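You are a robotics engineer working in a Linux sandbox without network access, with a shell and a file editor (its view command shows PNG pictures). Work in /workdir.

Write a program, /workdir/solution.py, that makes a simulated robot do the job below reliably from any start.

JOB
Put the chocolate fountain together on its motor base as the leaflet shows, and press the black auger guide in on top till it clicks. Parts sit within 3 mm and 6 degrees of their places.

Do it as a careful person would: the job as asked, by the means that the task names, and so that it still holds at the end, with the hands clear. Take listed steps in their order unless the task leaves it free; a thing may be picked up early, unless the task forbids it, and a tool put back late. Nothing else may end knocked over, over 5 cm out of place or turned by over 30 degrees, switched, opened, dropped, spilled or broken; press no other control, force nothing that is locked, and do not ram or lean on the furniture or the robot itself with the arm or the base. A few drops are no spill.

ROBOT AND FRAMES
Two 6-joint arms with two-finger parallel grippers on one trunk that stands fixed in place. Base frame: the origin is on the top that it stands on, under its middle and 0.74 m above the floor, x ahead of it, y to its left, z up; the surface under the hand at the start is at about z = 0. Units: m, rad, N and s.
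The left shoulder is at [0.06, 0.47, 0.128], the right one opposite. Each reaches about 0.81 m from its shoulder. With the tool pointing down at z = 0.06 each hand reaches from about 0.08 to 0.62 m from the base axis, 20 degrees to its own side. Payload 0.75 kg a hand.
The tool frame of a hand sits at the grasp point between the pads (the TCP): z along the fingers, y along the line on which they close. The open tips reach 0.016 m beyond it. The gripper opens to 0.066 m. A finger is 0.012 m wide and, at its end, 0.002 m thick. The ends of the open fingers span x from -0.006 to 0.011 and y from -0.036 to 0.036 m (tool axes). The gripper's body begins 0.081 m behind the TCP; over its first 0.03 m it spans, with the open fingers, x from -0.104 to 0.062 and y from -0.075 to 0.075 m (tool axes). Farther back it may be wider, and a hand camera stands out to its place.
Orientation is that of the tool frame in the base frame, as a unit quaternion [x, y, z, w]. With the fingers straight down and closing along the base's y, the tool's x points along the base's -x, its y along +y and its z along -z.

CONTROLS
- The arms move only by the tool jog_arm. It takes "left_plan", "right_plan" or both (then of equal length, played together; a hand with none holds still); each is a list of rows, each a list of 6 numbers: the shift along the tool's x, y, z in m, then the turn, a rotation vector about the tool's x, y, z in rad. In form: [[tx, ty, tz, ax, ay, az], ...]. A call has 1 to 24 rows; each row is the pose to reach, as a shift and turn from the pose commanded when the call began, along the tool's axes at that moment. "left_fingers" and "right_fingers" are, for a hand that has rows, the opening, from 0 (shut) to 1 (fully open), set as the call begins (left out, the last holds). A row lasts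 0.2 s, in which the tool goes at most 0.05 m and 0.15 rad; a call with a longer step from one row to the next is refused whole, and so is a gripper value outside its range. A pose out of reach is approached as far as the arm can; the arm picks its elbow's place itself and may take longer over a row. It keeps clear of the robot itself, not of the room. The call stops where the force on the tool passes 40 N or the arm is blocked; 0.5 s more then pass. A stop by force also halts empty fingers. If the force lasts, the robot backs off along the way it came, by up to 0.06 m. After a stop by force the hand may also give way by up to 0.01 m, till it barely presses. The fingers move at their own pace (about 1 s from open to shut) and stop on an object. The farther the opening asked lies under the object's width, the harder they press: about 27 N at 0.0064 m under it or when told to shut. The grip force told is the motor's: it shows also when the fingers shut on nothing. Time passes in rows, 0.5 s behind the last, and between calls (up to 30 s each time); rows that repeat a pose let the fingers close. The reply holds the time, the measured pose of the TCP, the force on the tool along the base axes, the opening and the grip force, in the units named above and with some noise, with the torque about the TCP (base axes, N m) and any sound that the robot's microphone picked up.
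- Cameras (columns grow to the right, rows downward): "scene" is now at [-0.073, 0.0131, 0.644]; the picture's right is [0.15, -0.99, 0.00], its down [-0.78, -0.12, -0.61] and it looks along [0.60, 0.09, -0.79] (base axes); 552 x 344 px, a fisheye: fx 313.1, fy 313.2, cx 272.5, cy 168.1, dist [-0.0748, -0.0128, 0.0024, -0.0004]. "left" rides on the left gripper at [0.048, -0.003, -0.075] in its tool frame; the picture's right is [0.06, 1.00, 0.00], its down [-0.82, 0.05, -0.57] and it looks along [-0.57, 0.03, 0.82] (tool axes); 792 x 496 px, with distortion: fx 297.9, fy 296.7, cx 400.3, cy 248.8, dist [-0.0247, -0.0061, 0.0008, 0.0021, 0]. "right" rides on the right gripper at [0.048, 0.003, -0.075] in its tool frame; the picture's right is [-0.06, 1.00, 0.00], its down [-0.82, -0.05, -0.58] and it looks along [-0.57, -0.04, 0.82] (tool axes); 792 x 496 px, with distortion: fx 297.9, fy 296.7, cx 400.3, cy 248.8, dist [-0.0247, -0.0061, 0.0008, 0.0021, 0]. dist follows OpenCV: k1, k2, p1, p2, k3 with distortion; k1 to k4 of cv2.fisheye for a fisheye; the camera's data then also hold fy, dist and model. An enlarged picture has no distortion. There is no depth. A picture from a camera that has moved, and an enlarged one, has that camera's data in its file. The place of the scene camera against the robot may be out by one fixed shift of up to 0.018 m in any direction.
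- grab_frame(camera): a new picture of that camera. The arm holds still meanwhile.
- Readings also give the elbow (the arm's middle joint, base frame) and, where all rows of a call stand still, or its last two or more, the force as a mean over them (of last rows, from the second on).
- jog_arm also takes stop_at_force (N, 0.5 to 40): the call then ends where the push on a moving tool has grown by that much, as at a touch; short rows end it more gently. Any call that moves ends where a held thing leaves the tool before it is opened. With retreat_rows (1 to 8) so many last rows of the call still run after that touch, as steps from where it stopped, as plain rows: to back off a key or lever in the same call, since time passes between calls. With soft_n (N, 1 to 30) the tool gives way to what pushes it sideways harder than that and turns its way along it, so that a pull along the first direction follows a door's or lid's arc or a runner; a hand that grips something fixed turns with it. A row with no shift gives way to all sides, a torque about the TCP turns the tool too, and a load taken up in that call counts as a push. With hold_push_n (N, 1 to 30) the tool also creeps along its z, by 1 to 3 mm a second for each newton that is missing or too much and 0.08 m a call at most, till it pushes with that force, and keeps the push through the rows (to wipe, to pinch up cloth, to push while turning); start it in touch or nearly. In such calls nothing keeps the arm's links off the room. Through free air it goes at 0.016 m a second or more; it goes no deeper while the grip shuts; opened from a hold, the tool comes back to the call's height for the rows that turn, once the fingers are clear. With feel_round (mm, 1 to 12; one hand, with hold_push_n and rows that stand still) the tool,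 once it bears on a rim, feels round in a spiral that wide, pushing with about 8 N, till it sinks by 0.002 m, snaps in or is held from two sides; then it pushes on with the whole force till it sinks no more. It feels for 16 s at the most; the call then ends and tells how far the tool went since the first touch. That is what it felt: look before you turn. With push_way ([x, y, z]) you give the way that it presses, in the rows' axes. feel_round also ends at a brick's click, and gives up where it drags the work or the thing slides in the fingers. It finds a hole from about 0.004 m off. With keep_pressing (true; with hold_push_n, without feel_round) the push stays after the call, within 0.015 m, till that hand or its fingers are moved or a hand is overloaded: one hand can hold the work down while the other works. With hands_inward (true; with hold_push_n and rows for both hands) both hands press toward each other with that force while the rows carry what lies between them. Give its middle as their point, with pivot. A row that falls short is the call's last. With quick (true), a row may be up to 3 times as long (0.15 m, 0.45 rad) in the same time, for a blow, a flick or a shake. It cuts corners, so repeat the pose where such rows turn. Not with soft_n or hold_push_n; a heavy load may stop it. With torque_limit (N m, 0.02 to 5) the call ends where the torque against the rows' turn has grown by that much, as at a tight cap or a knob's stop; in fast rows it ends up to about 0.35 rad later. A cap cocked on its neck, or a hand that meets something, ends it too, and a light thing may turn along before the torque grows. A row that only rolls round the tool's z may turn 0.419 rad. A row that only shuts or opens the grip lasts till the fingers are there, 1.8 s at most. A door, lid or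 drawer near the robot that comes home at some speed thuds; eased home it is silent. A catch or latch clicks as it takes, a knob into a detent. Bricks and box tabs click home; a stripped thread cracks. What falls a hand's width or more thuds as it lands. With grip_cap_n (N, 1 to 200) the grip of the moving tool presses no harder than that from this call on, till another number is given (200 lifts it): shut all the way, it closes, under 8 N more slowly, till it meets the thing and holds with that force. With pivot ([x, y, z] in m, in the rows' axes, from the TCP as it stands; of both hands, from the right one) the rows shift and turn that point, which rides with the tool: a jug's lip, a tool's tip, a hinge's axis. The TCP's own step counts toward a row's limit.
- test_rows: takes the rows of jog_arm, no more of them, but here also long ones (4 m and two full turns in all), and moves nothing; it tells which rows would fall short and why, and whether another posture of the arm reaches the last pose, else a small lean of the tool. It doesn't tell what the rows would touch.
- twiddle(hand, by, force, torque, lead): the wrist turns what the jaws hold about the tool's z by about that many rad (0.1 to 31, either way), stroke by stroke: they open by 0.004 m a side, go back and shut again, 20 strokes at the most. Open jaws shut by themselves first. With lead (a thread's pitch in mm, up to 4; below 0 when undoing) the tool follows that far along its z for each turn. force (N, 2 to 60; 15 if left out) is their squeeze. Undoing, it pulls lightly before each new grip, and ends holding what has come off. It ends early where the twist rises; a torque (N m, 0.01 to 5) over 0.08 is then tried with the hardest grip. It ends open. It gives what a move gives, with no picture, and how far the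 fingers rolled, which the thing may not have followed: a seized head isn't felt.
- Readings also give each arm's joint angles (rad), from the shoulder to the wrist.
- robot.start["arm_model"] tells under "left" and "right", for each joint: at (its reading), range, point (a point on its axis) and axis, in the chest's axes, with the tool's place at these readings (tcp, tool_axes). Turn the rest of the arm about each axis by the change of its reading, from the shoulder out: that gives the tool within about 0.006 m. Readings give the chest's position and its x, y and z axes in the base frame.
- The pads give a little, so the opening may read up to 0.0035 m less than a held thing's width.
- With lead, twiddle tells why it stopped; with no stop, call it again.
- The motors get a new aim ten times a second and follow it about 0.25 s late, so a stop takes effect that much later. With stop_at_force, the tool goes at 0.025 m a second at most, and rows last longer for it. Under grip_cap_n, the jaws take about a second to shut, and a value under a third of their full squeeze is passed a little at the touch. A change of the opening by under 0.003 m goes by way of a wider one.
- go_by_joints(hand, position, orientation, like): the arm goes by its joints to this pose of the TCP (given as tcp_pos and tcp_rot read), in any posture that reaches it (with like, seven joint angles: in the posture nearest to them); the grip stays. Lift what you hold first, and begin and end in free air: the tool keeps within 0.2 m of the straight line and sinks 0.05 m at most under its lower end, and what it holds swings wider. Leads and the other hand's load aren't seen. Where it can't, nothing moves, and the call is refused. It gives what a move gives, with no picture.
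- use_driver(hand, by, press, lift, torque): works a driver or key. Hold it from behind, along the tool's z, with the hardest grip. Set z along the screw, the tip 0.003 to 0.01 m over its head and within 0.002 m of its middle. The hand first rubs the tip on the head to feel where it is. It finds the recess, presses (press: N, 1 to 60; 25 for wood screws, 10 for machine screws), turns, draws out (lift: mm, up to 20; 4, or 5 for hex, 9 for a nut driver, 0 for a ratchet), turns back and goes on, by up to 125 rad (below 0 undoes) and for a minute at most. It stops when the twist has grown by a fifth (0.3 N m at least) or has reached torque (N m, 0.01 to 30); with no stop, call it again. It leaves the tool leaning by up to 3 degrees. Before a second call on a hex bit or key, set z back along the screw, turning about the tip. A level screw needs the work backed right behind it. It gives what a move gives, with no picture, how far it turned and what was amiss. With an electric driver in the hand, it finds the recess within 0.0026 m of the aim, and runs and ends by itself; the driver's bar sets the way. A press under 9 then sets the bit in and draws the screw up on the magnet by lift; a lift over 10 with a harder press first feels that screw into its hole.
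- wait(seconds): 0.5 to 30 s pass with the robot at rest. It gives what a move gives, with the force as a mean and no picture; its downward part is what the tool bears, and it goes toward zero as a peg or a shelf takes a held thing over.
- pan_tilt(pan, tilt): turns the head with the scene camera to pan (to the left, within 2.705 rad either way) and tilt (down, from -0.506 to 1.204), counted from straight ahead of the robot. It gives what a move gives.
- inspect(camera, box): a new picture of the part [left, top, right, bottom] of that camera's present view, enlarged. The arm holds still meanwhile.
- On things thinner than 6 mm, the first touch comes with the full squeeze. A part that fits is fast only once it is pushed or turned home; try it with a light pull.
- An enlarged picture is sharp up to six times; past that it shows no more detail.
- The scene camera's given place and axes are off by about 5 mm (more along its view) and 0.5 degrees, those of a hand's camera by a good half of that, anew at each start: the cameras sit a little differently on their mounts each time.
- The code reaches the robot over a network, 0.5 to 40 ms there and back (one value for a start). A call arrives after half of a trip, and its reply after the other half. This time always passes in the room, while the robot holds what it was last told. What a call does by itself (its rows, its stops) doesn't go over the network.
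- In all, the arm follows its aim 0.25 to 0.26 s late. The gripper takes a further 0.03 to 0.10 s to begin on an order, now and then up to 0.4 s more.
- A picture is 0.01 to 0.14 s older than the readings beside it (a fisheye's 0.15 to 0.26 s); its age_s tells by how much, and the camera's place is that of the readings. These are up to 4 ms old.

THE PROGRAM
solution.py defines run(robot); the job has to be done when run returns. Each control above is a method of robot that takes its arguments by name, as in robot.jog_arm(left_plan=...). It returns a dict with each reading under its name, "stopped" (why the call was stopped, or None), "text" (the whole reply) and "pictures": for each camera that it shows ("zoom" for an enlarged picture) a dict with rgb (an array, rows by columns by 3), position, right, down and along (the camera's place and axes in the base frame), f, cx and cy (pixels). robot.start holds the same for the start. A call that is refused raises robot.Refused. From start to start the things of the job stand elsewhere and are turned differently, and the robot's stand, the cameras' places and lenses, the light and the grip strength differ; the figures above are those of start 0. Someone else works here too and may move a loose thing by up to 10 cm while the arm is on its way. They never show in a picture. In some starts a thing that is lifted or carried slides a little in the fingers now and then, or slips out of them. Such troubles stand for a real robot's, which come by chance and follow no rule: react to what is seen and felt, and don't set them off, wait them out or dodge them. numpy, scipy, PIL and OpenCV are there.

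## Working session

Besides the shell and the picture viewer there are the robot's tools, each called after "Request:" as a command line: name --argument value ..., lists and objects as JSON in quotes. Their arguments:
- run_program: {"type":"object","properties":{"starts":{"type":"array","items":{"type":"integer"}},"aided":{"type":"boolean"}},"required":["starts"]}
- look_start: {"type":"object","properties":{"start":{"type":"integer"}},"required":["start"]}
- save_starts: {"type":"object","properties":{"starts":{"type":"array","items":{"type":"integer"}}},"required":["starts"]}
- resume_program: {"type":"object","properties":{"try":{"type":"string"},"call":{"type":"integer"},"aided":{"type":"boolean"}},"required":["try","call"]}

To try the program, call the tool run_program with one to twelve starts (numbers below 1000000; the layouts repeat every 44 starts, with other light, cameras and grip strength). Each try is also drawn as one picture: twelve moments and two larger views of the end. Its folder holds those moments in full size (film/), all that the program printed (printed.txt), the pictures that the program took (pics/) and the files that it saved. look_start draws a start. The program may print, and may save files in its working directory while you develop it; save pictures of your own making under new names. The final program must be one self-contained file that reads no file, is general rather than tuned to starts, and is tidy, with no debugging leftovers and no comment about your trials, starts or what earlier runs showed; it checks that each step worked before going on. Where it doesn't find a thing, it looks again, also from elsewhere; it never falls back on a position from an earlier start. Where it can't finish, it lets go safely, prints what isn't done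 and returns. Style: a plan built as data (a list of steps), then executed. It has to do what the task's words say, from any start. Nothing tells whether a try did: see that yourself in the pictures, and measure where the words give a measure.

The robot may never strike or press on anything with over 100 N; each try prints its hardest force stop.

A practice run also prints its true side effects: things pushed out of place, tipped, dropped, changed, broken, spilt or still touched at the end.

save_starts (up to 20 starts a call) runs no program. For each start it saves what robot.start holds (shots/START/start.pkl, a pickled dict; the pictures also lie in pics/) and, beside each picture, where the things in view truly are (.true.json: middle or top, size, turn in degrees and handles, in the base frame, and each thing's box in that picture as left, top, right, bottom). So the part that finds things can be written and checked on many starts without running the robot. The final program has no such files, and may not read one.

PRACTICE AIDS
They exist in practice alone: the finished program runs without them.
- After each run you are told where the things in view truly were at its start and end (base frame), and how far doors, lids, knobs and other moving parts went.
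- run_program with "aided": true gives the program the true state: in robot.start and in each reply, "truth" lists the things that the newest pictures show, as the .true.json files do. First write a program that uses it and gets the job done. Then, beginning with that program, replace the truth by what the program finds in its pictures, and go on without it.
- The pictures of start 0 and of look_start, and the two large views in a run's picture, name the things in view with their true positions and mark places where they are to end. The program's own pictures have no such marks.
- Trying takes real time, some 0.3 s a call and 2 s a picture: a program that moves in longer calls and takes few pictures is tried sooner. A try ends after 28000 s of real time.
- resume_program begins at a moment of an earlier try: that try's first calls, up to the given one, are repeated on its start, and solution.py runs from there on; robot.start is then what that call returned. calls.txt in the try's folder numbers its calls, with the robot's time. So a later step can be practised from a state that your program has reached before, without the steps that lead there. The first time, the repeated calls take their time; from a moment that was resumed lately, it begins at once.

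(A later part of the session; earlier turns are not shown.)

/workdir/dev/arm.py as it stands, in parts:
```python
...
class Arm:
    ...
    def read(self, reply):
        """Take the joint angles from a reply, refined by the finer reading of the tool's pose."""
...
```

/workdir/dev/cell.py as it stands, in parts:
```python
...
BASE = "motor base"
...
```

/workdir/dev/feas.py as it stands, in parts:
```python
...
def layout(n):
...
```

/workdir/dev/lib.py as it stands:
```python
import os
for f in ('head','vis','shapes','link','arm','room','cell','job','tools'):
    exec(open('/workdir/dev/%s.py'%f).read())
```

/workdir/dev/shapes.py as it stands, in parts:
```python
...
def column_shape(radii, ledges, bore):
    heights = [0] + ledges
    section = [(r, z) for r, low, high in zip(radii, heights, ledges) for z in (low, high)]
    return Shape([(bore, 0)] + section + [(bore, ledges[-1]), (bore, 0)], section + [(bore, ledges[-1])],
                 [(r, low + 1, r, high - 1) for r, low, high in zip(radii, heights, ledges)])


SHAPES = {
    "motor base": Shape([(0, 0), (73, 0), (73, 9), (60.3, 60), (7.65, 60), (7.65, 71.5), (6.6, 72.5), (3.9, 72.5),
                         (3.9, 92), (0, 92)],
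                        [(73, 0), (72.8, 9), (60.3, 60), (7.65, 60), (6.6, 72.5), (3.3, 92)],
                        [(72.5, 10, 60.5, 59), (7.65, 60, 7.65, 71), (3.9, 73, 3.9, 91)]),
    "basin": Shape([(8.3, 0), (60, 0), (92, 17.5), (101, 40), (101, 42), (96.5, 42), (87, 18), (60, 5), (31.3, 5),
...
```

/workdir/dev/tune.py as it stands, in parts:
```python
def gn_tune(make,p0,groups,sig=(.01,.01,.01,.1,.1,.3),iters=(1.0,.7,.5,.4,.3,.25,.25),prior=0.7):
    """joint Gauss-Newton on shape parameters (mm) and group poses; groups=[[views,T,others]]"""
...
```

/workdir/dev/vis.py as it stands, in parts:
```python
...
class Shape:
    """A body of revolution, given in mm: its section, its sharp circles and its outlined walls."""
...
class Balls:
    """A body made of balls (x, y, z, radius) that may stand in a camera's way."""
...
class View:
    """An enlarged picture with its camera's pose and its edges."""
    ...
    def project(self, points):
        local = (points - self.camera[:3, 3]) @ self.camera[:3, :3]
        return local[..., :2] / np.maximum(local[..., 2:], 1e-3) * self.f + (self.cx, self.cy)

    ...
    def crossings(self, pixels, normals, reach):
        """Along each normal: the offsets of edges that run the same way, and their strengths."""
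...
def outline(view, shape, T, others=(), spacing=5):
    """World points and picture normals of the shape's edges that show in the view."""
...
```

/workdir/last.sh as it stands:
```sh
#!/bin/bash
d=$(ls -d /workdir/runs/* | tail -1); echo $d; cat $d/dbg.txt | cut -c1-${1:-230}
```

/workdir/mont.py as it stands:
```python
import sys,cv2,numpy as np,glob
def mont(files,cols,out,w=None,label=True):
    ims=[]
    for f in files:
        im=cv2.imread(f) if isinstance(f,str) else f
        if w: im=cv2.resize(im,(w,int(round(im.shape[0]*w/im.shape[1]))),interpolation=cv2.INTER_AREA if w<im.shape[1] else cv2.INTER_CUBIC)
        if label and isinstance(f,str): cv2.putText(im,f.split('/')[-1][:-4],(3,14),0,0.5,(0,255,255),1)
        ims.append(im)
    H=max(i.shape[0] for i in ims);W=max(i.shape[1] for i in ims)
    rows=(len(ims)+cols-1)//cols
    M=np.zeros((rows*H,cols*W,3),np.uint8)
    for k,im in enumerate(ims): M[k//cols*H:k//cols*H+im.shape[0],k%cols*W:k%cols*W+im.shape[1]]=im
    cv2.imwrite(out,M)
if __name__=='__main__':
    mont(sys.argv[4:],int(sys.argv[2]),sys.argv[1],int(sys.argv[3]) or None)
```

```bash
cd /workdir; ./last.sh | grep -v "land miss" | sed 's/ sd \[[^]]*\]//'
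```

```text
/workdir/runs/017_start3
c155 ===== column state_155 real 153s cpu 0s {'left': '[5 -6 17 11 -9 65]', 'right': '[-16 3 -0 80 0 -24]'}
c156 #44 follow_tower Stack score 0.71 n749 moved [-0.1 0.0 0.2 -0.6 1.0] 0.1s
c156 moves column 0.08 left [-0.95 0.46 0.85 0.00 1.41 -0.00] [-1.20 0.20 0.84 0.00 1.68 0.00] [133.0 179.6]
c158 #45 train_on_tower Stack score 0.58 n703 moved [-2.7 -2.8 -0.1 -8.2 23.4] 0.2s
c159 #46 train_on_tower Stack score 0.56 n884 moved [-0.1 -0.4 0.1 -1.0 1.4] 0.1s
c164   gauge 4 [2.2 10.6 3.3 6.4 1.0 1.9] q [-0.96 0.49 0.81 -0.00 1.43 -0.07]
c166 #47 look_before_grip column score 0.75 n347 moved [3.4 0.4 -2.0 9.3 -12.8] 0.2s
c167   left bring miss [-1.0 0.0 -1.8 2.1 4.0] F [7.7 -9.6 2.3] gap [66.0]
c169 #48 look_before_grip column score 0.66 n669 moved [-0.3 0.4 0.4 -0.6 -3.9] 0.1s
c170   left pick miss [-1.5 0.0 -1.6 5.0 9.0] F [1.7 -1.5 2.7] gap [66.0]
c172 #49 look_before_grip column score 0.56 n710 moved [-0.4 0.8 0.1 3.3 4.0] 0.1s
c175 #50 look_before_grip column score 0.57 n701 moved [-0.4 0.3 0.1 2.6 2.8] 0.1s
c176   fingers 0.0 gap [39.8]
c177   left bring miss [2.6 0.4 5.7 -10.1 -18.0] F [-8.1 11.4 -10.0] gap [39.8]
c179 #51 check_grip column score 0.65 n669 moved [1.0 -3.3 2.7 -13.6 -13.3] 0.2s
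c182   gauge 2 [1.9 13.6 1.0 4.5 1.0 4.6] q [-1.21 0.18 0.87 0.02 1.66 -0.06]
c185 #52 sight column score 0.53 n760 moved [0.3 2.3 -2.0 2.1 -6.3] 0.3s SEAT [3.68 2.97 181.81 -27.39 -19.50]
c186   left bring miss [-0.6 -0.6 4.2 -11.8 -1.4] F [-2.8 11.2 -12.1] gap [39.8]
c187   left bring miss [2.0 1.1 -6.2 15.8 1.3] F [2.6 -10.7 6.0] gap [39.8]
c191 #53 sight column score 0.50 n1041 moved [0.1 -0.5 0.4 -1.9 -1.2] 0.1s SEAT [-1.51 0.20 154.88 -0.98 0.66]
c192   left bring miss [-2.2 0.8 2.9 -10.9 4.6] F [0.2 -1.4 0.6] gap [39.8]
c196 #54 sight column score 0.51 n1210 moved [0.3 -0.1 1.3 10.2 1.2] 0.1s SEAT [-0.50 0.19 17.06 9.11 2.81]
c197   press (8, None) F [0.5 -1.7 9.0] gap [39.8] []
c200 #55 sight column score 0.55 n1076 moved [-2.0 4.2 -0.3 35.7 17.0] 0.1s SEAT [0.32 -0.52 -0.15 24.40 9.92]
c201   fingers 1.0 gap [65.8]
c202   left bring miss [2.0 -2.8 10.6 -17.0 -9.7] F [-2.5 7.5 -5.0] gap [65.8]
c205 #56 inspect column score 0.67 n1333 moved [-0.4 0.0 -0.8 -27.2 0.1] 0.1s SEAT [-0.06 -0.52 -0.99 -2.83 9.98]
c205 ===== large tier state_205 real 273s cpu 4s {'left': '[9 -7 12 3 13 60]', 'right': '[-15 -2 4 84 -10 -46]'}
c206 #57 follow_tower Stack score 0.75 n767 moved [0.1 0.1 -0.2 -0.1 0.9] 0.1s
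c206 moves large tier 0.33 right [0.35 0.12 1.97 0.00 0.48 -0.00] [1.27 0.24 1.18 0.00 1.17 0.00] [60.0 139.2]
c208 #58 train_on_tower Stack score 0.57 n343 moved [-9.9 -4.2 2.0 11.1 -1.4] 0.1s
c209 #59 train_on_tower Stack score 0.61 n556 moved [-0.1 -1.1 0.6 -20.9 4.6] 0.1s
c212   gauge 2 [3.1 10.4 7.9 5.8 1.0 1.0] q [0.36 0.14 1.96 -0.08 0.50 0.04]
c214 #60 look_before_grip large tier score 0.69 n285 moved [0.6 2.2 0.7 -2.0 -10.0] 0.1s
c215   right bring miss [-0.7 0.8 -1.5 5.4 0.7] F [1.8 -1.7 3.4] gap [65.5]
c217 #61 look_before_grip large tier score 0.64 n288 moved [0.1 0.1 -0.3 -0.5 1.1] 0.0s
c218   right pick miss [-0.4 -1.1 -0.4 -5.0 2.9] F [1.0 1.1 3.7] gap [65.5]
c220 #62 look_before_grip large tier score 0.71 n295 moved [-0.3 -0.3 0.2 -0.4 0.3] 0.1s
c221   fingers 0.0 gap [56.4]
c222   right bring miss [0.8 3.7 1.9 9.7 -0.8] F [0.6 -0.6 -6.5] gap [56.4]
c224 #63 check_grip large tier score 0.60 n281 moved [0.1 0.8 0.3 -0.3 -6.2] 0.1s
c227   gauge 2 [3.5 11.2 6.0 2.2 1.0 3.5] q [1.30 0.26 1.17 -0.12 1.18 0.05]
c230 #64 sight large tier score 0.57 n585 moved [0.9 -1.8 -1.9 -14.7 -9.2] 0.2s SEAT [-0.18 -1.02 126.49 -48.74 -32.64]
c231   right bring miss [-1.4 1.5 1.8 10.6 1.7] F [2.0 6.4 -0.4] gap [56.4]
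c232   right bring miss [0.6 -1.5 -2.8 -5.8 2.7] F [1.6 1.7 2.0] gap [56.4]
c239 #65 sight large tier score 0.61 n590 moved [0.4 0.2 0.1 1.3 2.2] 0.1s SEAT [-0.68 0.52 58.78 -2.46 4.49]
c240   right bring miss [1.2 -0.3 -0.7 -0.4 -3.5] F [-0.7 2.0 1.8] gap [56.4]
c245 #66 sight large tier score 0.57 n512 moved [0.6 0.2 -0.3 -4.0 0.7] 0.1s SEAT [-0.28 -0.17 30.32 -4.39 3.40]
c246   press (8, None) F [0.5 1.3 9.4] gap [56.4] []
c249 #67 sight large tier score 0.56 n465 moved [0.5 -0.9 -0.2 -15.9 2.9] 0.1s SEAT [1.69 2.28 -0.73 -1.83 -6.21]
c250   fingers 1.0 gap [65.8]
c251   right bring miss [-1.3 1.1 6.7 20.4 -5.3] F [-3.3 -9.1 -6.1] gap [66.0]
c254 #68 inspect large tier score 0.61 n606 moved [-0.0 -0.3 0.1 3.6 2.2] 0.1s SEAT [1.66 1.94 -0.62 1.82 -4.02]
c254 ===== medium tier state_254 real 397s cpu 7s {'left': '[9 2 11 -1 0 56]', 'right': '[-17 1 4 80 7 -46]'}
c255 #69 follow_tower Stack score 0.60 n630 moved [-0.2 -0.4 0.1 -11.6 4.8] 0.1s
c255 moves medium tier 0.05 right [0.79 0.28 1.70 0.00 0.74 0.00] [1.27 0.36 0.95 0.00 1.42 0.00] [60.0 113.1]
c257 #70 train_on_tower Stack score 0.50 n354 moved [-0.5 -3.6 1.6 -4.3 -5.3] 0.2s
c258 #71 train_on_tower Stack score 0.53 n541 moved [-0.6 -0.8 0.3 -8.8 6.3] 0.1s
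c261   gauge 2 [3.0 10.7 6.7 3.4 1.8 1.0] q [0.81 0.30 1.69 -0.09 0.73 0.05]
c263 #72 look_before_grip medium tier score 0.73 n263 moved [-2.3 -1.7 -2.1 -16.5 7.4] 0.1s
c264   right bring miss [-0.0 -1.0 -1.6 -1.8 2.0] F [1.7 2.4 2.5] gap [66.0]
c266 #73 look_before_grip medium tier score 0.68 n367 moved [-0.0 0.3 -0.1 3.1 -2.0] 0.1s
c267   right pick miss [-0.1 0.2 0.1 4.4 1.4] F [1.5 0.9 2.7] gap [66.0]
c269 #74 look_before_grip medium tier score 0.66 n343 moved [-0.1 0.1 0.1 -0.8 1.6] 0.1s
c270   fingers 0.0 gap [51.5]
c271   right bring miss [0.5 3.1 3.0 10.6 -1.3] F [0.2 -1.8 -5.4] gap [51.5]
c273 #75 check_grip medium tier score 0.75 n326 moved [0.6 -0.8 0.4 -0.9 -9.9] 0.1s
c276   gauge 2 [3.2 11.0 2.5 4.8 1.0 3.7] q [1.30 0.38 0.93 -0.11 1.42 0.05]
c279 #76 sight medium tier score 0.48 n548 moved [-1.5 -1.4 -1.4 -2.5 -1.4] 0.3s SEAT [-0.34 0.05 107.17 -3.18 -22.76]
c280   right bring miss [1.5 1.4 1.5 -1.1 -3.8] F [-4.4 -11.3 -7.6] gap [51.5]
c281   right bring miss [-1.1 -2.2 -4.8 -1.9 6.6] F [-0.1 3.0 2.1] gap [51.5]
c285 #77 sight medium tier score 0.58 n483 moved [1.2 0.4 -0.4 -2.7 -1.9] 0.1s SEAT [0.92 0.80 28.98 0.94 -1.51]
c290 #78 sight medium tier score 0.56 n476 moved [0.2 0.0 -0.1 0.4 -1.5] 0.1s SEAT [0.21 -0.07 28.83 -1.03 0.92]
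c291   press (8, None) F [-1.1 1.9 9.0] gap [51.5] []
c294 #79 sight medium tier score 0.54 n427 moved [0.3 -0.1 -0.2 -10.9 2.2] 0.1s SEAT [1.40 1.97 -0.14 1.79 -1.50]
c295   fingers 1.0 gap [66.0]
c296   right bring miss [1.1 0.7 8.6 20.3 -14.7] F [-2.9 -10.7 -8.1] gap [66.0]
c299 #80 inspect medium tier score 0.61 n636 moved [-0.8 -1.1 0.0 5.6 -3.2] 0.1s SEAT [0.60 0.87 -0.13 7.42 -4.74]
c299 ===== small tier state_299 real 512s cpu 10s {'left': '[9 4 9 2 1 53]', 'right': '[-17 1 3 82 2 -48]'}
c300 #81 follow_tower Stack score 0.70 n650 moved [-0.1 -0.1 -0.1 -2.8 2.2] 0.1s
c300 moves small tier 0.27 right [0.76 -0.23 2.29 0.12 0.81 -0.39] [1.27 0.54 0.62 0.00 1.71 -0.00] [60.0 87.2]
c302 #82 train_on_tower Stack score 0.55 n348 moved [-1.5 -2.8 1.1 -18.2 7.5] 0.2s
c303 #83 train_on_tower Stack score 0.53 n526 moved [0.2 -0.4 0.3 -5.5 -0.8] 0.1s
c306   gauge 2 [3.4 7.5 7.5 3.8 1.0 2.3] q [0.78 -0.21 2.29 0.03 0.81 -0.33]
c308 #84 look_before_grip small tier score 0.91 n346 moved [-2.2 -1.2 -0.5 -9.3 5.6] 0.1s
c309   right bring miss [0.6 0.3 0.0 -2.0 -0.1] F [-0.6 1.0 3.9] gap [66.0]
c311 #85 look_before_grip small tier score 0.79 n421 moved [0.0 0.0 -0.1 0.4 -0.1] 0.1s
c312   right pick miss [-1.1 -1.3 -0.2 -1.5 -1.4] F [-0.1 1.6 2.8] gap [66.0]
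c314 #86 look_before_grip small tier score 0.76 n425 moved [0.3 0.0 -0.1 -0.3 0.0] 0.1s
c315   fingers 0.0 gap [45.8]
c316   right bring miss [0.7 0.3 0.9 0.8 -2.3] F [0.4 -1.9 -5.2] gap [45.8]
c318 #87 check_grip small tier score 0.81 n396 moved [0.7 0.8 1.0 7.1 1.5] 0.1s
c321   gauge 2 [2.3 12.8 1.0 3.3 1.0 2.3] q [1.29 0.58 0.55 -0.10 1.75 0.05]
c324 #88 sight small tier score 0.46 n527 moved [-1.8 -1.6 -1.4 7.6 1.3] 0.2s SEAT [0.72 0.13 83.98 9.16 -11.98]
c325   right bring miss [0.9 -0.1 -1.0 -4.1 3.4] F [3.8 13.8 3.7] gap [45.8]
c328 #89 sight small tier score 0.58 n527 moved [1.5 0.2 -0.2 6.1 -9.5] 0.1s SEAT [0.87 0.56 28.83 9.76 -13.80]
c331 #90 sight small tier score 0.58 n520 moved [0.0 -0.1 -0.0 -0.9 0.4] 0.1s SEAT [0.88 0.40 28.91 9.19 -13.49]
c332   press (8, None) F [0.8 5.8 10.3] gap [45.8] []
c335 #91 sight small tier score 0.55 n382 moved [0.3 -0.0 -0.7 4.0 -1.9] 0.1s SEAT [1.12 1.27 -0.28 43.08 -16.05]
c336   fingers 1.0 gap [65.5]
c337   right bring miss [-2.7 -4.7 19.7 37.1 -9.0] F [-0.3 2.2 2.1] gap [65.5]
c341 #92 inspect small tier score 0.64 n604 moved [-0.3 -0.0 0.3 -15.8 10.3] 0.1s SEAT [0.82 1.25 0.03 27.30 -5.78]
c341 ===== crown state_341 real 623s cpu 13s {'left': '[9 2 6 8 3 50]', 'right': '[-17 3 3 83 -8 -48]'}
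c342 #93 follow_tower Stack score 0.73 n622 moved [-0.2 -0.1 -0.1 -1.8 1.6] 0.1s
c342 moves crown 0.47 left [-1.52 0.71 1.02 -0.27 1.07 0.69] [-1.20 0.08 1.34 0.00 1.30 -0.00] [60.0 60.0]
c344 #94 train_on_tower Stack score 0.65 n336 moved [-0.4 -1.9 -0.3 9.9 -1.7] 0.2s
c345 #95 train_on_tower Stack score 0.63 n505 moved [-0.2 0.0 0.5 4.2 0.8] 0.1s
c348   gauge 2 [4.8 14.7 6.8 3.0 1.0 4.0] q [-1.53 0.75 1.00 -0.26 1.08 0.63]
c350 #96 look_before_grip crown score 0.76 n578 moved [3.7 1.1 -2.8 0.3 -5.0] 0.2s
c351   left bring miss [-0.1 0.8 -0.5 -0.6 3.6] F [-1.0 -3.2 2.7] gap [65.8]
c353 #97 look_before_grip crown score 0.71 n667 moved [0.2 0.2 0.1 1.7 0.0] 0.1s
c354   left pick miss [-0.2 -0.4 -1.1 1.0 2.2] F [-0.8 -2.3 2.7] gap [65.8]
c356 #98 look_before_grip crown score 0.67 n587 moved [0.0 0.0 0.2 2.7 -1.5] 0.1s
c357   fingers 0.0 gap [56.7]
c358   left bring miss [0.6 -1.8 2.5 -2.2 7.2] F [0.7 -0.3 -4.6] gap [56.7]
c360 #99 check_grip crown score 0.68 n631 moved [1.1 0.0 0.3 1.8 -7.0] 0.2s
c363   gauge 2 [2.8 10.2 5.3 3.2 1.0 4.3] q [-1.19 0.08 1.35 -0.03 1.29 -0.03]
c366 #100 sight crown score 0.63 n685 moved [-1.4 -2.9 -1.3 -28.0 -7.2] 0.2s SEAT [1.20 0.14 56.08 -12.34 14.88]
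c367   left bring miss [-0.2 -0.6 -0.4 2.3 1.8] F [3.1 -7.9 2.9] gap [56.7]
c370 #101 sight crown score 0.61 n660 moved [0.4 -0.2 0.1 2.0 -2.3] 0.1s SEAT [0.57 0.60 18.55 -1.47 -2.25]
c371   press (8, None) F [0.3 -1.1 10.7] gap [56.7] []
c374 #102 sight crown score 0.60 n666 moved [-0.2 0.5 0.2 35.2 9.9] 0.1s SEAT [0.52 -0.52 0.17 -2.59 -9.19]
c375   fingers 1.0 gap [66.0]
c376   left bring miss [-0.4 2.2 19.1 -43.3 -17.7] F [-1.9 8.3 -5.8] gap [66.0]
c379 #103 inspect crown score 0.61 n991 moved [-0.1 0.2 0.1 3.3 1.3] 0.1s SEAT [0.40 -0.34 0.23 0.73 -7.84]
c379 ===== auger guide state_379 real 705s cpu 15s {'left': '[7 2 5 -2 -1 50]', 'right': '[-15 -0 1 79 -7 -39]'}
c380 #104 follow_tower Stack score 0.69 n806 moved [0.2 -0.0 -0.3 -0.9 0.8] 0.1s
c380 moves auger guide 0.07 right [1.04 0.02 2.07 0.00 0.64 -0.00] [1.27 0.40 0.83 0.00 1.50 0.00] [60.0 60.0]
c382 #105 train_on_tower Stack score 0.53 n402 moved [-0.1 -5.3 4.7 -11.3 -6.1] 0.2s
c383 #106 train_on_tower Stack score 0.51 n628 moved [0.6 3.4 1.0 8.6 -0.4] 0.1s
c386   gauge 2 [3.7 8.4 6.4 1.0 1.0 6.9] q [1.06 0.05 2.05 -0.09 0.65 0.04]
c388 #107 look_before_grip auger guide score 0.74 n224 moved [0.4 0.4 1.8 17.3 -7.7] 0.1s
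c389   right bring miss [-0.3 0.3 -0.1 3.4 2.2] F [2.5 0.9 3.7] gap [65.5]
c391 #108 look_before_grip auger guide score 0.66 n285 moved [-0.2 0.7 -0.4 -9.1 -4.9] 0.1s
c392   right pick miss [-0.1 -1.2 -1.2 -4.7 3.4] F [1.3 1.0 2.7] gap [65.5]
c394 #109 look_before_grip auger guide score 0.62 n300 moved [0.1 -0.1 -0.3 0.0 4.4] 0.1s
c395   fingers 0.0 gap [16.4]
c396   right bring miss [-1.3 1.9 2.0 8.0 0.1] F [0.9 -1.7 -4.1] gap [16.4]
c398 #110 check_grip auger guide score 0.65 n234 moved [-0.4 0.6 0.8 3.3 1.8] 0.1s
c401   gauge 2 [3.1 11.7 4.3 4.2 1.0 5.4] q [1.29 0.42 0.80 -0.09 1.51 0.03]
c404 #111 sight auger guide score 0.41 n414 moved [0.3 -0.4 -2.1 -14.8 -1.8] 0.2s SEAT [1.21 0.93 55.08 -17.21 -6.68]
c405   right bring miss [0.9 -0.2 -3.1 -7.5 4.0] F [3.2 13.7 7.4] gap [16.4]
c406   right bring miss [1.1 0.4 -0.1 -5.3 0.5] F [0.9 6.6 0.7] gap [16.4]
c411 #112 sight auger guide score 0.39 n395 moved [0.6 1.9 0.5 -3.7 1.8] 0.1s SEAT [-0.13 2.30 14.65 -5.00 1.50]
c415 #113 sight auger guide score 0.41 n395 moved [0.1 0.7 0.1 -0.2 -0.3] 0.1s SEAT [-0.03 0.39 14.39 1.93 0.96]
c416 TEXT heard: snap
c416   press (25, None) F [-1.9 4.5 27.7] gap [16.4] []
c419 #114 sight auger guide score 0.31 n172 moved [-2.3 -5.4 6.1 -22.8 31.5] 0.1s SEAT [0.97 3.79 0.15 92.43 4.31]
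c420   fingers 1.0 gap [42.9]
c421   right bring miss [-10.3 -1.1 51.7 119.0 -24.1] F [-2.7 -9.2 -5.1] gap [66.0]
c425 #115 inspect auger guide score 0.49 n360 moved [-1.4 -3.8 0.0 -57.8 -18.6] 0.1s SEAT [-0.40 0.04 0.18 34.64 -14.37]
c425 END real 829s
```

View /workdir/runs/017_start3/film.png

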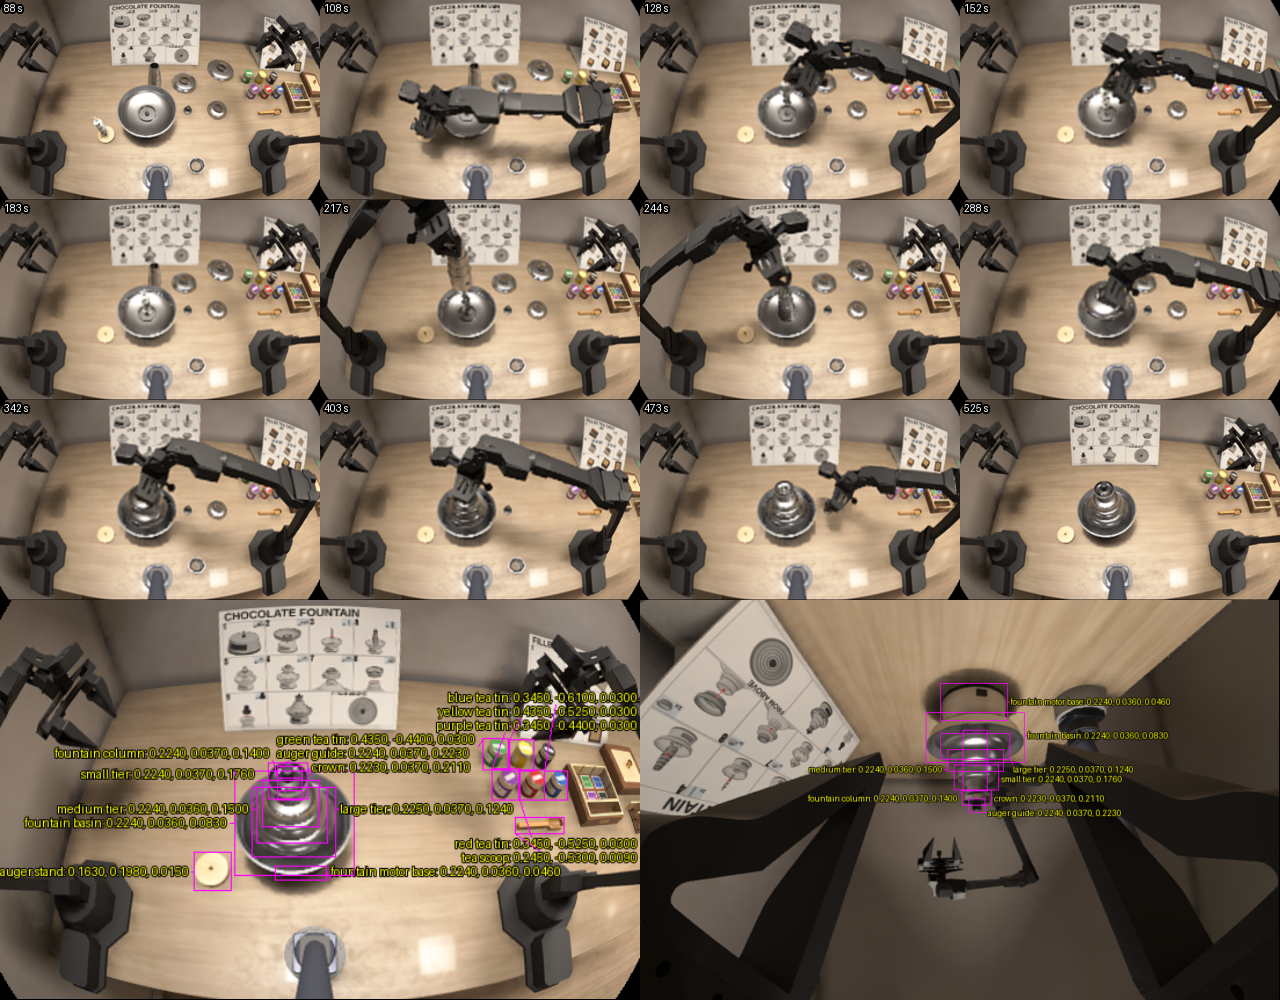

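```bash
cd /workdir
d=runs/017_start3/dbg; python3 mont.py v/a.png 3 528 $d/066_0.jpg $d/066_1.jpg $d/101_1.jpg $d/113_0.jpg $d/113_1.jpg $d/114_1.jpg $d/115_0.jpg $d/115_1.jpg $d/110_0.jpg
```

```text
(no output)
```

View /workdir/v/a.png

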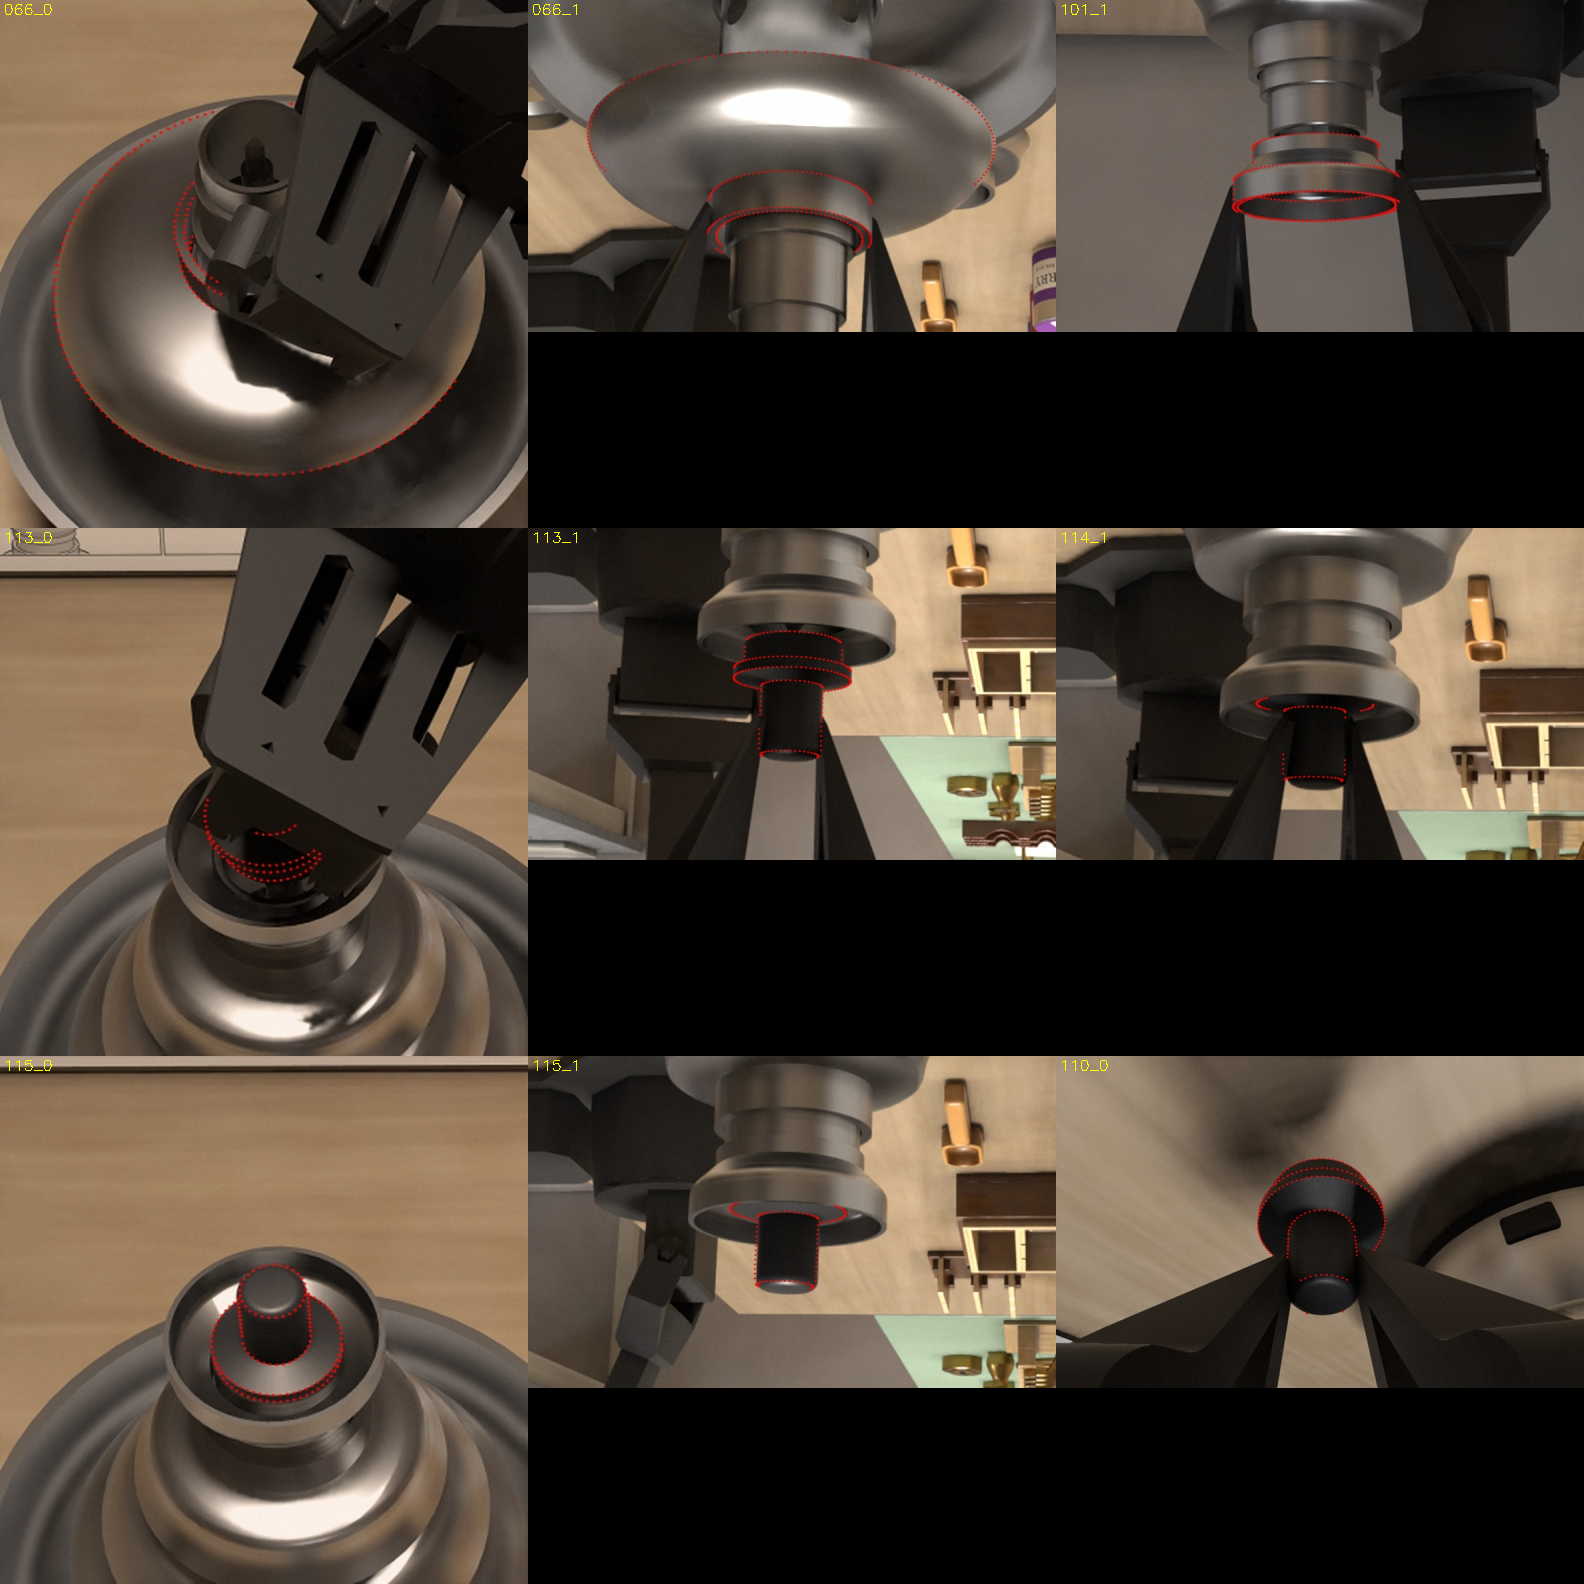

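```bash
cd /workdir; cat dev/tune.py; python3 - <<'EOF'
import pickle,cv2,numpy as np,sys
sys.path.insert(0,'/workdir')
from mont import mont
def im(r,n,k): return cv2.imdecode(pickle.load(open(f'runs/{r}/dbg/{n:03d}.pkl','rb'))['pics'][k][0],1)[...,::-1]
a=im('015_start3',27,1); b=im('015_start3',27,0); c=im('015_start3',21,0)
g=lambda x:np.uint8(255*(x/255.)**.7)
mont([g(cv2.resize(a[130:380,80:480],None,fx=2,fy=2,interpolation=2)),g(cv2.resize(b[250:500,330:730],None,fx=2,fy=2,interpolation=2)),g(cv2.resize(c[140:330,290:594],(800,500),interpolation=2)),g(cv2.resize(b[500:750,230:630],None,fx=2,fy=2,interpolation=2))],2,'v/a.png')
EOF
```

```text
def gn_tune(make,p0,groups,sig=(.01,.01,.01,.1,.1,.3),iters=(1.0,.7,.5,.4,.3,.25,.25),prior=0.7):
    """joint Gauss-Newton on shape parameters (mm) and group poses; groups=[[views,T,others]]"""
    p=np.array(p0,float); m=len(p); n=len(groups)
    for sc in iters:
        H=np.zeros((m+6*n,)*2); g=np.zeros(len(H)); sh=make(p); alts=[make(p+e*1e-3) for e in np.eye(m)]; tot_s=0;tot_n=0
        for k,G in enumerate(groups):
            V,T=G[:2]
            for v in V:
                eye=apply(inverse(T),v.camera[:3,3]); px=v.pixel_size(apply(T,UP*sh.height/2)); sp=4.0123*px
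                P0,D0=sh.edges(eye,sp); P=apply(T,P0); keep=~sh.hides(P0,eye)&v.inside(v.project(P))
                for o,W in (G[2] if len(G)>2 else ()): keep&=~o.hides(apply(inverse(W),P),apply(inverse(W),v.camera[:3,3]))
                if keep.sum()<6: continue
                P=P[keep]; U=v.project(P); t=unit(v.project(P+1e-4*D0[keep]@T[:3,:3].T)-U); N=np.c_[-t[:,1],t[:,0]]
                cols=[]
                for a in alts:
                    Q=a.edges(eye,sp)[0]
                    cols.append(((v.project(apply(T,Q[keep]))-U)*N).sum(1)*1e3 if len(Q)==len(P0) else 0*U[:,0])
                arms=P-T[:3,3]
                cols+=[((v.project(P+1e-5*w)-U)*N).sum(1)*1e5 for w in list(np.eye(3))+[np.cross(e,arms) for e in np.eye(3)]]
                J=np.array(cols).T; s=max(sc*1e-3/px,0.8)
                off,st=v.crossings(U,N,3*s); b=st*np.exp(-.5*(off/s)**2); tot=b.sum(1)+1e-9; r=(b*off).sum(1)/tot; w=tot/(tot+.3)/s**2
                idx=np.r_[np.arange(m),m+6*k+np.arange(6)]; H[np.ix_(idx,idx)]+=J.T@(J*w[:,None]); g[idx]+=J.T@(w*r)
                tot_s+=(st*np.exp(-.5*(off/1.2)**2)).max(1).sum(); tot_n+=len(U)
        d=np.linalg.solve(H+np.diag(np.r_[np.full(m,1/prior**2),np.tile(1/np.array(sig)**2,n)]),g); p+=d[:m]
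        for k in range(n): groups[k][1]=nudged(groups[k][1],d[m+6*k:][:6])
    print(np.round(p,2),'score %.3f'%(tot_s/tot_n)); return p
```

View /workdir/v/a.png

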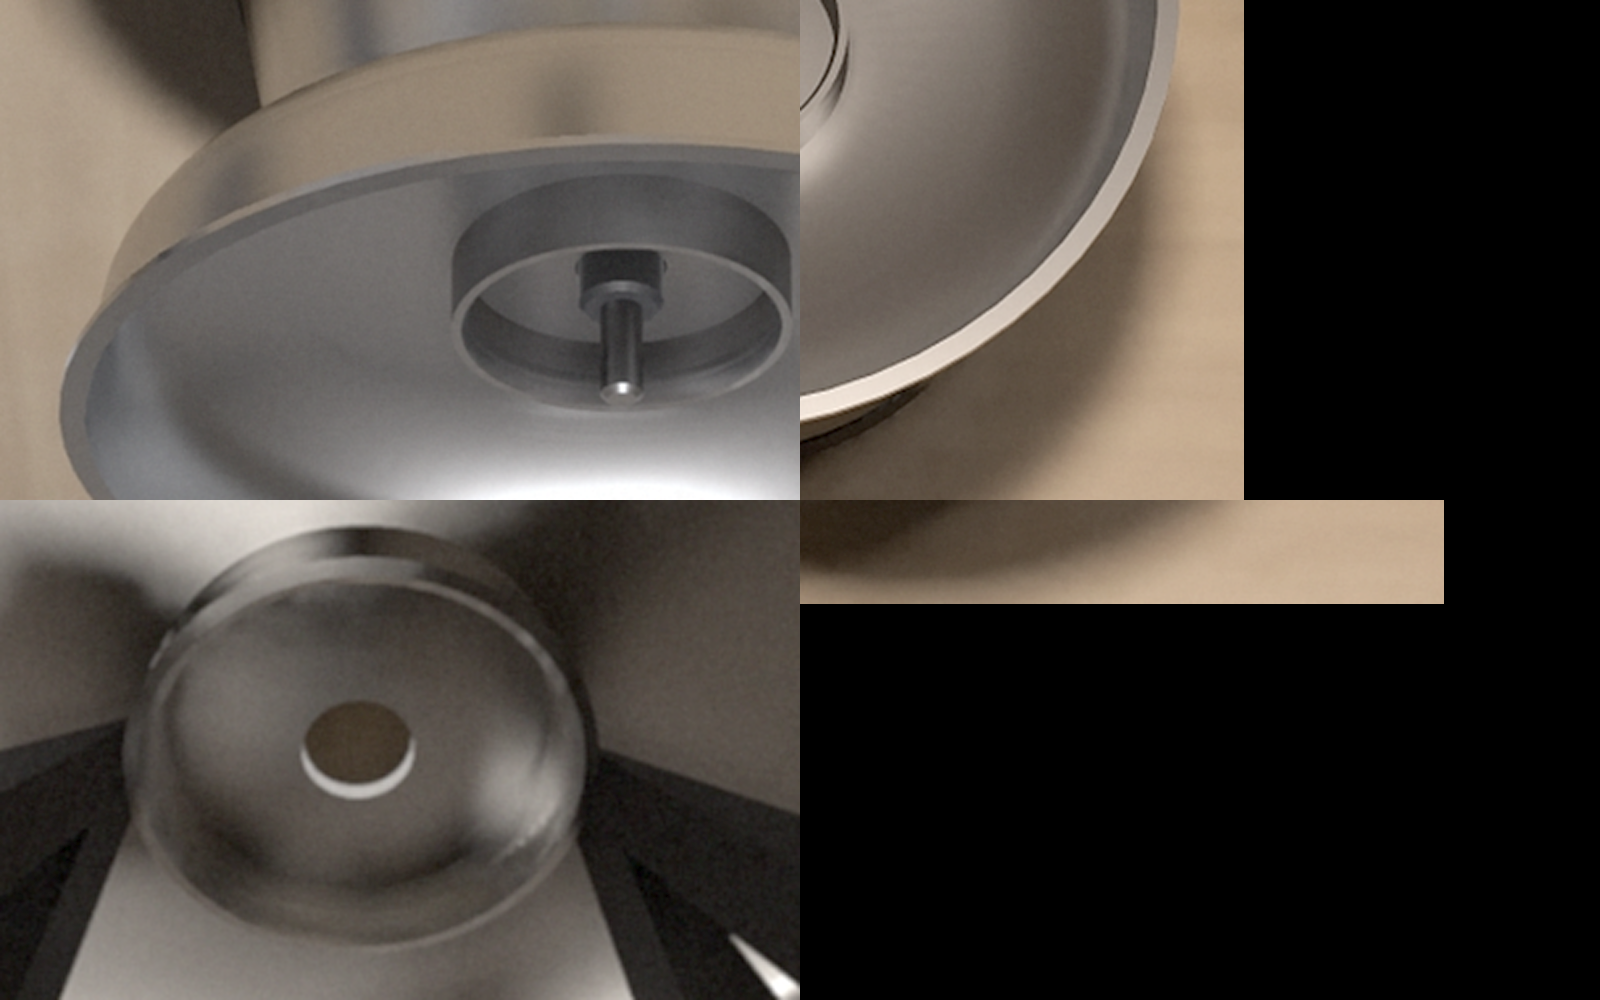

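```bash
cd /workdir; cat > dev/data.py <<'EOF'
exec(open('/workdir/dev/lib.py').read()); exec(open('/workdir/dev/tune.py').read())
def load(f):
    d=pickle.load(open(f,'rb'))
    d['views']=[View(dict(rgb=cv2.imdecode(p,1),f=f_,cx=cx,cy=cy),cam) for p,f_,cx,cy,cam in d['pics']]
    d['others']=[(SHAPES[o] if isinstance(o,str) else Balls(o),T) for o,T in d['others']]
    d['file']=f; return d
def samples(name,runs,who=None):
    out=[]
    for r in runs:
        for f in sorted(glob.glob(f'/workdir/runs/{r}*/dbg/*.pkl')):
            d=pickle.load(open(f,'rb'))
            if d['name']==name and (who is None or d['who'] in who): out.append(load(f))
    return out
def singles(S): return [[[v],d['pose'],d['others']] for d in S for v in d['views']]
EOF
cat > dev/t1.py <<'EOF'
exec(open('/workdir/dev/data.py').read())
import json
for t in json.load(open('/workdir/shots/3/pics/000_scene.true.json'))['things'][:12]: print(t['name'],t.get('size'))
S=samples('basin',['012','015']); G=singles(S); print(len(G))
def make(p):
    rl,zl,ri,zi,rk,zk,ro,zr,rs,zf,rh,zb,zo=p
    return Shape([(rh,0),(60,0),(rk,zk),(rl,zl),(101,42),(ri,zi),(87,18),(60,5),(ro,zo),(ro,zr),(rs,zr),(rs,zf),(rh,zf),(rh,0)],
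      [(101,42),(rl,zl),(ri,zi),(rk,zk),(ro,zr),(rs,zr),(ro,zo),(rs,zf),(rh,zf),(rh,zb)])
for p0 in ([100.5,40,96,42,92,17.5,31.5,16,28.6,4,8.3,0,4],[100,39,96,41,92,17,31.5,15,29,4,8.3,0,4]):
    p=gn_tune(make,p0,[list(g) for g in G],iters=(1,1,.7,.7,.5,.5,.4,.3,.3,.25,.25))
EOF
python3 dev/t1.py
```

```text
fountain motor base [0.146, 0.146, 0.092]
fountain basin [0.202, 0.202, 0.042]
auger [0.029, 0.029, 0.142]
fountain column [0.056, 0.056, 0.148]
large tier [0.144, 0.144, 0.033]
medium tier [0.116, 0.116, 0.033]
small tier [0.09, 0.09, 0.033]
crown [0.058, 0.058, 0.021]
auger guide [0.034, 0.033, 0.034]
purple tea tin [0.047, 0.047, 0.06]
green tea tin [0.047, 0.047, 0.06]
auger stand [0.07, 0.07, 0.029]
24
[101.    42.    96.46  42.06  90.54  15.7   31.22  17.71  29.29   4.3    8.35   2.11   5.07] score 0.695
[101.    42.    96.46  42.05  90.5   15.65  31.22  17.71  29.28   4.3    8.36   2.11   5.06] score 0.696
```

```bash
cd /workdir; cat > dev/t1.py <<'EOF'
exec(open('/workdir/dev/data.py').read())
R=['015','016','017']
def percircle(sh,G):
    out=[]
    for c in sh.circles:
        s=Shape(sh.section*1000,[c*1000]); a=[];n=0;m=[]
        for V,T,O in G:
            v=V[0]; P,N=outline(v,s,T,O)
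            if len(P)<4: continue
            off,st=v.crossings(v.project(P),N,3); a.append((st*np.exp(-.5*(off/1.2)**2)).max(1))
        out.append('(%.1f,%.1f):%.2f/%d'%(*(c*1000),np.concatenate(a).mean() if a else 0,sum(map(len,a))))
    print('   ',' '.join(out))
IT=(.7,.7,.5,.5,.4,.3,.3,.25,.25)
def go(name,make,p0):
    G=singles(samples(name,R)); print(name,len(G)); p=gn_tune(make,p0,G,iters=IT); percircle(make(p),G); return p
def basin(p):
    ri,rk,zk,ro,zr,rs,zf,rh,zb,zo=p
    return Shape([(rh,0),(60,0),(rk,zk),(99,39),(101,40),(101,42),(ri,42),(87,18),(60,5),(ro,zo),(ro,zr),(rs,zr),(rs,zf),(rh,zf),(rh,0)],
      [(101,42),(101,40),(ri,42),(rk,zk),(ro,zr),(rs,zr),(ro,zo),(rs,zf),(rh,zf),(rh,zb)])
go('basin',basin,[96.5,90.5,15.7,31.2,17.7,29.3,4.3,8.35,1,5])
for name,rim,b in (('large tier',72,25.6),('medium tier',58,23.1),('small tier',45,20.55)):
    def tier(p):
        bore,collar,zb,zc,zr=p
        dome=[(collar+(rim-collar)*s,z) for s,z in ((1,zr),(0.85,7),(0.62,14),(0.35,18.5),(0,zc))]
        return Shape([(rim,0)]+dome+[(collar,33),(bore,33),(bore,zb),(rim-2,0),(rim,0)],[(bore,33),(collar,33),(bore,zb),(collar,zc),(rim,zr)],[(collar,21,collar,32)])
    go(name,tier,[b,b+3.1,16.7,20,.5])
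def crown(p):
    b,r1,z1,r2,z2,r3,r4,z4,z5=p
    return Shape([(b,0),(r1,0),(r1,z1),(r2,z2),(29,21),(r3,21),(r4,z4),(b,z5),(b,0)],[(29,21),(r3,21),(r2,z2),(r4,z4),(b,z5),(b,0),(r1,0),(r1,z1)],[(r2,z2+.5,29,21),(r1,0,r1,z1)])
go('crown',crown,[17.7,22,6,28.7,11.6,27.4,26.6,14,9])
def guide(p):
    rp,z1,z2,rk,z3,rt,zt=p
    return Shape([(0,0),(rp,0),(rp,z1),(17,z1),(17,z2),(rk,z3),(rk,32),(7,34),(0,34)],[(rp,0),(17,z1),(17,z2),(rk,z3),(rt,zt)],[(rk,14,rk,32),(rp,1,rp,z1)])
go('auger guide',guide,[14.2,8,11,8.9,13,8.3,33])
def col(p): return column_shape([28,*p[:4]],[*p[4:8],148],p[8])
go('column',col,[25.4,22.9,20.3,17.6,58.1,84.2,110.1,134,15.2])
EOF
python3 dev/t1.py
```

```text
basin 18
[96.55 90.37 15.4  31.27 17.58 29.31  4.17  8.35  1.81  4.81] score 0.661
    (101.0,42.0):0.75/1950 (101.0,40.0):0.65/792 (96.6,42.0):0.74/1960 (90.4,15.4):0.62/366 (31.3,17.6):0.66/1309 (29.3,17.6):0.74/1266 (31.3,4.8):0.56/411 (29.3,4.2):0.34/646 (8.3,4.2):0.65/247 (8.3,1.8):0.54/113
large tier 14
[25.67 28.71 16.67 20.01  0.25] score 0.672
    (25.7,33.0):0.74/884 (28.7,33.0):0.67/1041 (25.7,16.7):0.80/165 (28.7,20.0):0.68/589 (72.0,0.3):0.63/1262
medium tier 14
[23.14 26.19 16.76 19.93 -0.13] score 0.691
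    (23.1,33.0):0.71/802 (26.2,33.0):0.67/996 (23.1,16.8):0.90/161 (26.2,19.9):0.65/635 (58.0,-0.1):0.74/1272
small tier 14
[20.52 23.57 16.81 19.94 -0.12] score 0.759
    (20.5,33.0):0.82/930 (23.6,33.0):0.75/1079 (20.5,16.8):0.93/207 (23.6,19.9):0.69/643 (45.0,-0.1):0.75/1255
crown 12
[17.93 21.98  5.01 28.45 11.43 27.41 26.62 13.84  8.91] score 0.693
    (29.0,21.0):0.76/1440 (27.4,21.0):0.83/1432 (28.5,11.4):0.57/656 (26.6,13.8):0.46/648 (17.9,8.9):0.68/467 (17.9,0.0):0.67/237 (22.0,0.0):0.60/342 (22.0,5.0):0.81/200
auger guide 14
[14.13  7.58 10.58  8.68 12.53  8.35 32.38] score 0.551
    (14.1,0.0):0.52/317 (17.0,7.6):0.47/538 (17.0,10.6):0.68/940 (8.7,12.5):0.54/316 (8.3,32.4):0.35/336
column 31
[ 25.42  22.79  20.11  17.06  57.52  83.54 109.47 133.36  15.  ] score 0.644
    (28.0,0.0):0.63/596 (28.0,57.5):0.65/1734 (25.4,57.5):0.63/1213 (25.4,83.5):0.69/1648 (22.8,83.5):0.62/1121 (22.8,109.5):0.69/1435 (20.1,109.5):0.61/810 (20.1,133.4):0.66/1146 (17.1,133.4):0.55/651 (17.1,148.0):0.64/1566 (15.0,148.0):0.85/1266
```

```bash
cd /workdir; cat > dev/t2.py <<'EOF'
exec(open('/workdir/dev/data.py').read())
S=samples('motor base',['012']) + [d for d in samples('Stack',['012','015']) if int(d['file'][-7:-4])<=15]
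G=singles(S); print(len(G))
def base(p):
    rt,zt,rb,zb,z1,r1,rp,z0=p
    return Shape([(0,0),(73,0),(73,z0),(rt,zt),(rb,zb),(rb,z1-1),(r1,z1),(rp,z1),(rp,92),(0,92)],[(73,0),(72.8,z0),(rt,zt),(rb,zb),(r1,z1),(3.3,92)],[(72.5,10,rt+.2,zt-1),(rb,zb,rb,z1-1.5),(rp,z1+.5,rp,91)])
for p0 in ([60.3,60,7.65,60,72.5,6.6,3.9,9],[60.3,61,7.65,62,74,6.6,3.9,9]): gn_tune(base,p0,[list(g) for g in G])
exec(open('/workdir/dev/feas.py').read().split("if __name__")[0])
for n in range(30):
    job,c=layout(n); B=c.poses[BASE][:2,3]
    d={k:np.linalg.norm(T[:2,3]-B)-SHAPES[k].radius-.101 for k,T in c.poses.items() if k not in (BASE,'basin')}
    k=min(d,key=d.get); print(n,k,'%.0f'%(d[k]*1e3),end='; ')
EOF
python3 dev/t2.py; python3 - <<'EOF'
import pickle
s=pickle.load(open('/workdir/shots/3/start.pkl','rb')); print(list(s))
EOF
```

```text
7
[60.04 60.72  7.6  61.27 73.43  6.59  3.97 10.53] score 0.785
[60.17 62.16  7.62 61.99 74.19  6.59  4.   10.59] score 0.775
0 auger guide 4; 1 medium tier 17; 2 medium tier 8; 3 column 31; 4 small tier 32; 5 medium tier 38; 6 auger guide 40; 7 crown 33; 8 auger stand 31; 9 column 42; 10 auger guide 23; 11 medium tier -16; 12 column 15; 13 auger guide 54; 14 medium tier 22; 15 auger guide 13; 16 medium tier 9; 17 crown 11; 18 medium tier 17; 19 medium tier 18; 20 column 39; 21 medium tier 21; 22 medium tier 9; 23 column 19; 24 auger guide 28; 25 auger guide 31; 26 column 40; 27 auger guide 11; 28 auger guide 45; 29 auger guide 24; ['stopped', 'text', 'time', 'left_tcp_pos', 'left_tcp_rot', 'left_ft_force', 'left_torque', 'left_finger_gap', 'left_gripper_force', 'left_joint angles', 'left_elbow', 'right_tcp_pos', 'right_tcp_rot', 'right_ft_force', 'right_torque', 'right_finger_gap', 'right_gripper_force', 'right_joint angles', 'right_elbow', 'chest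 position', 'chest axes', 'head pan, tilt', 'pictures', 'arm_model']
```

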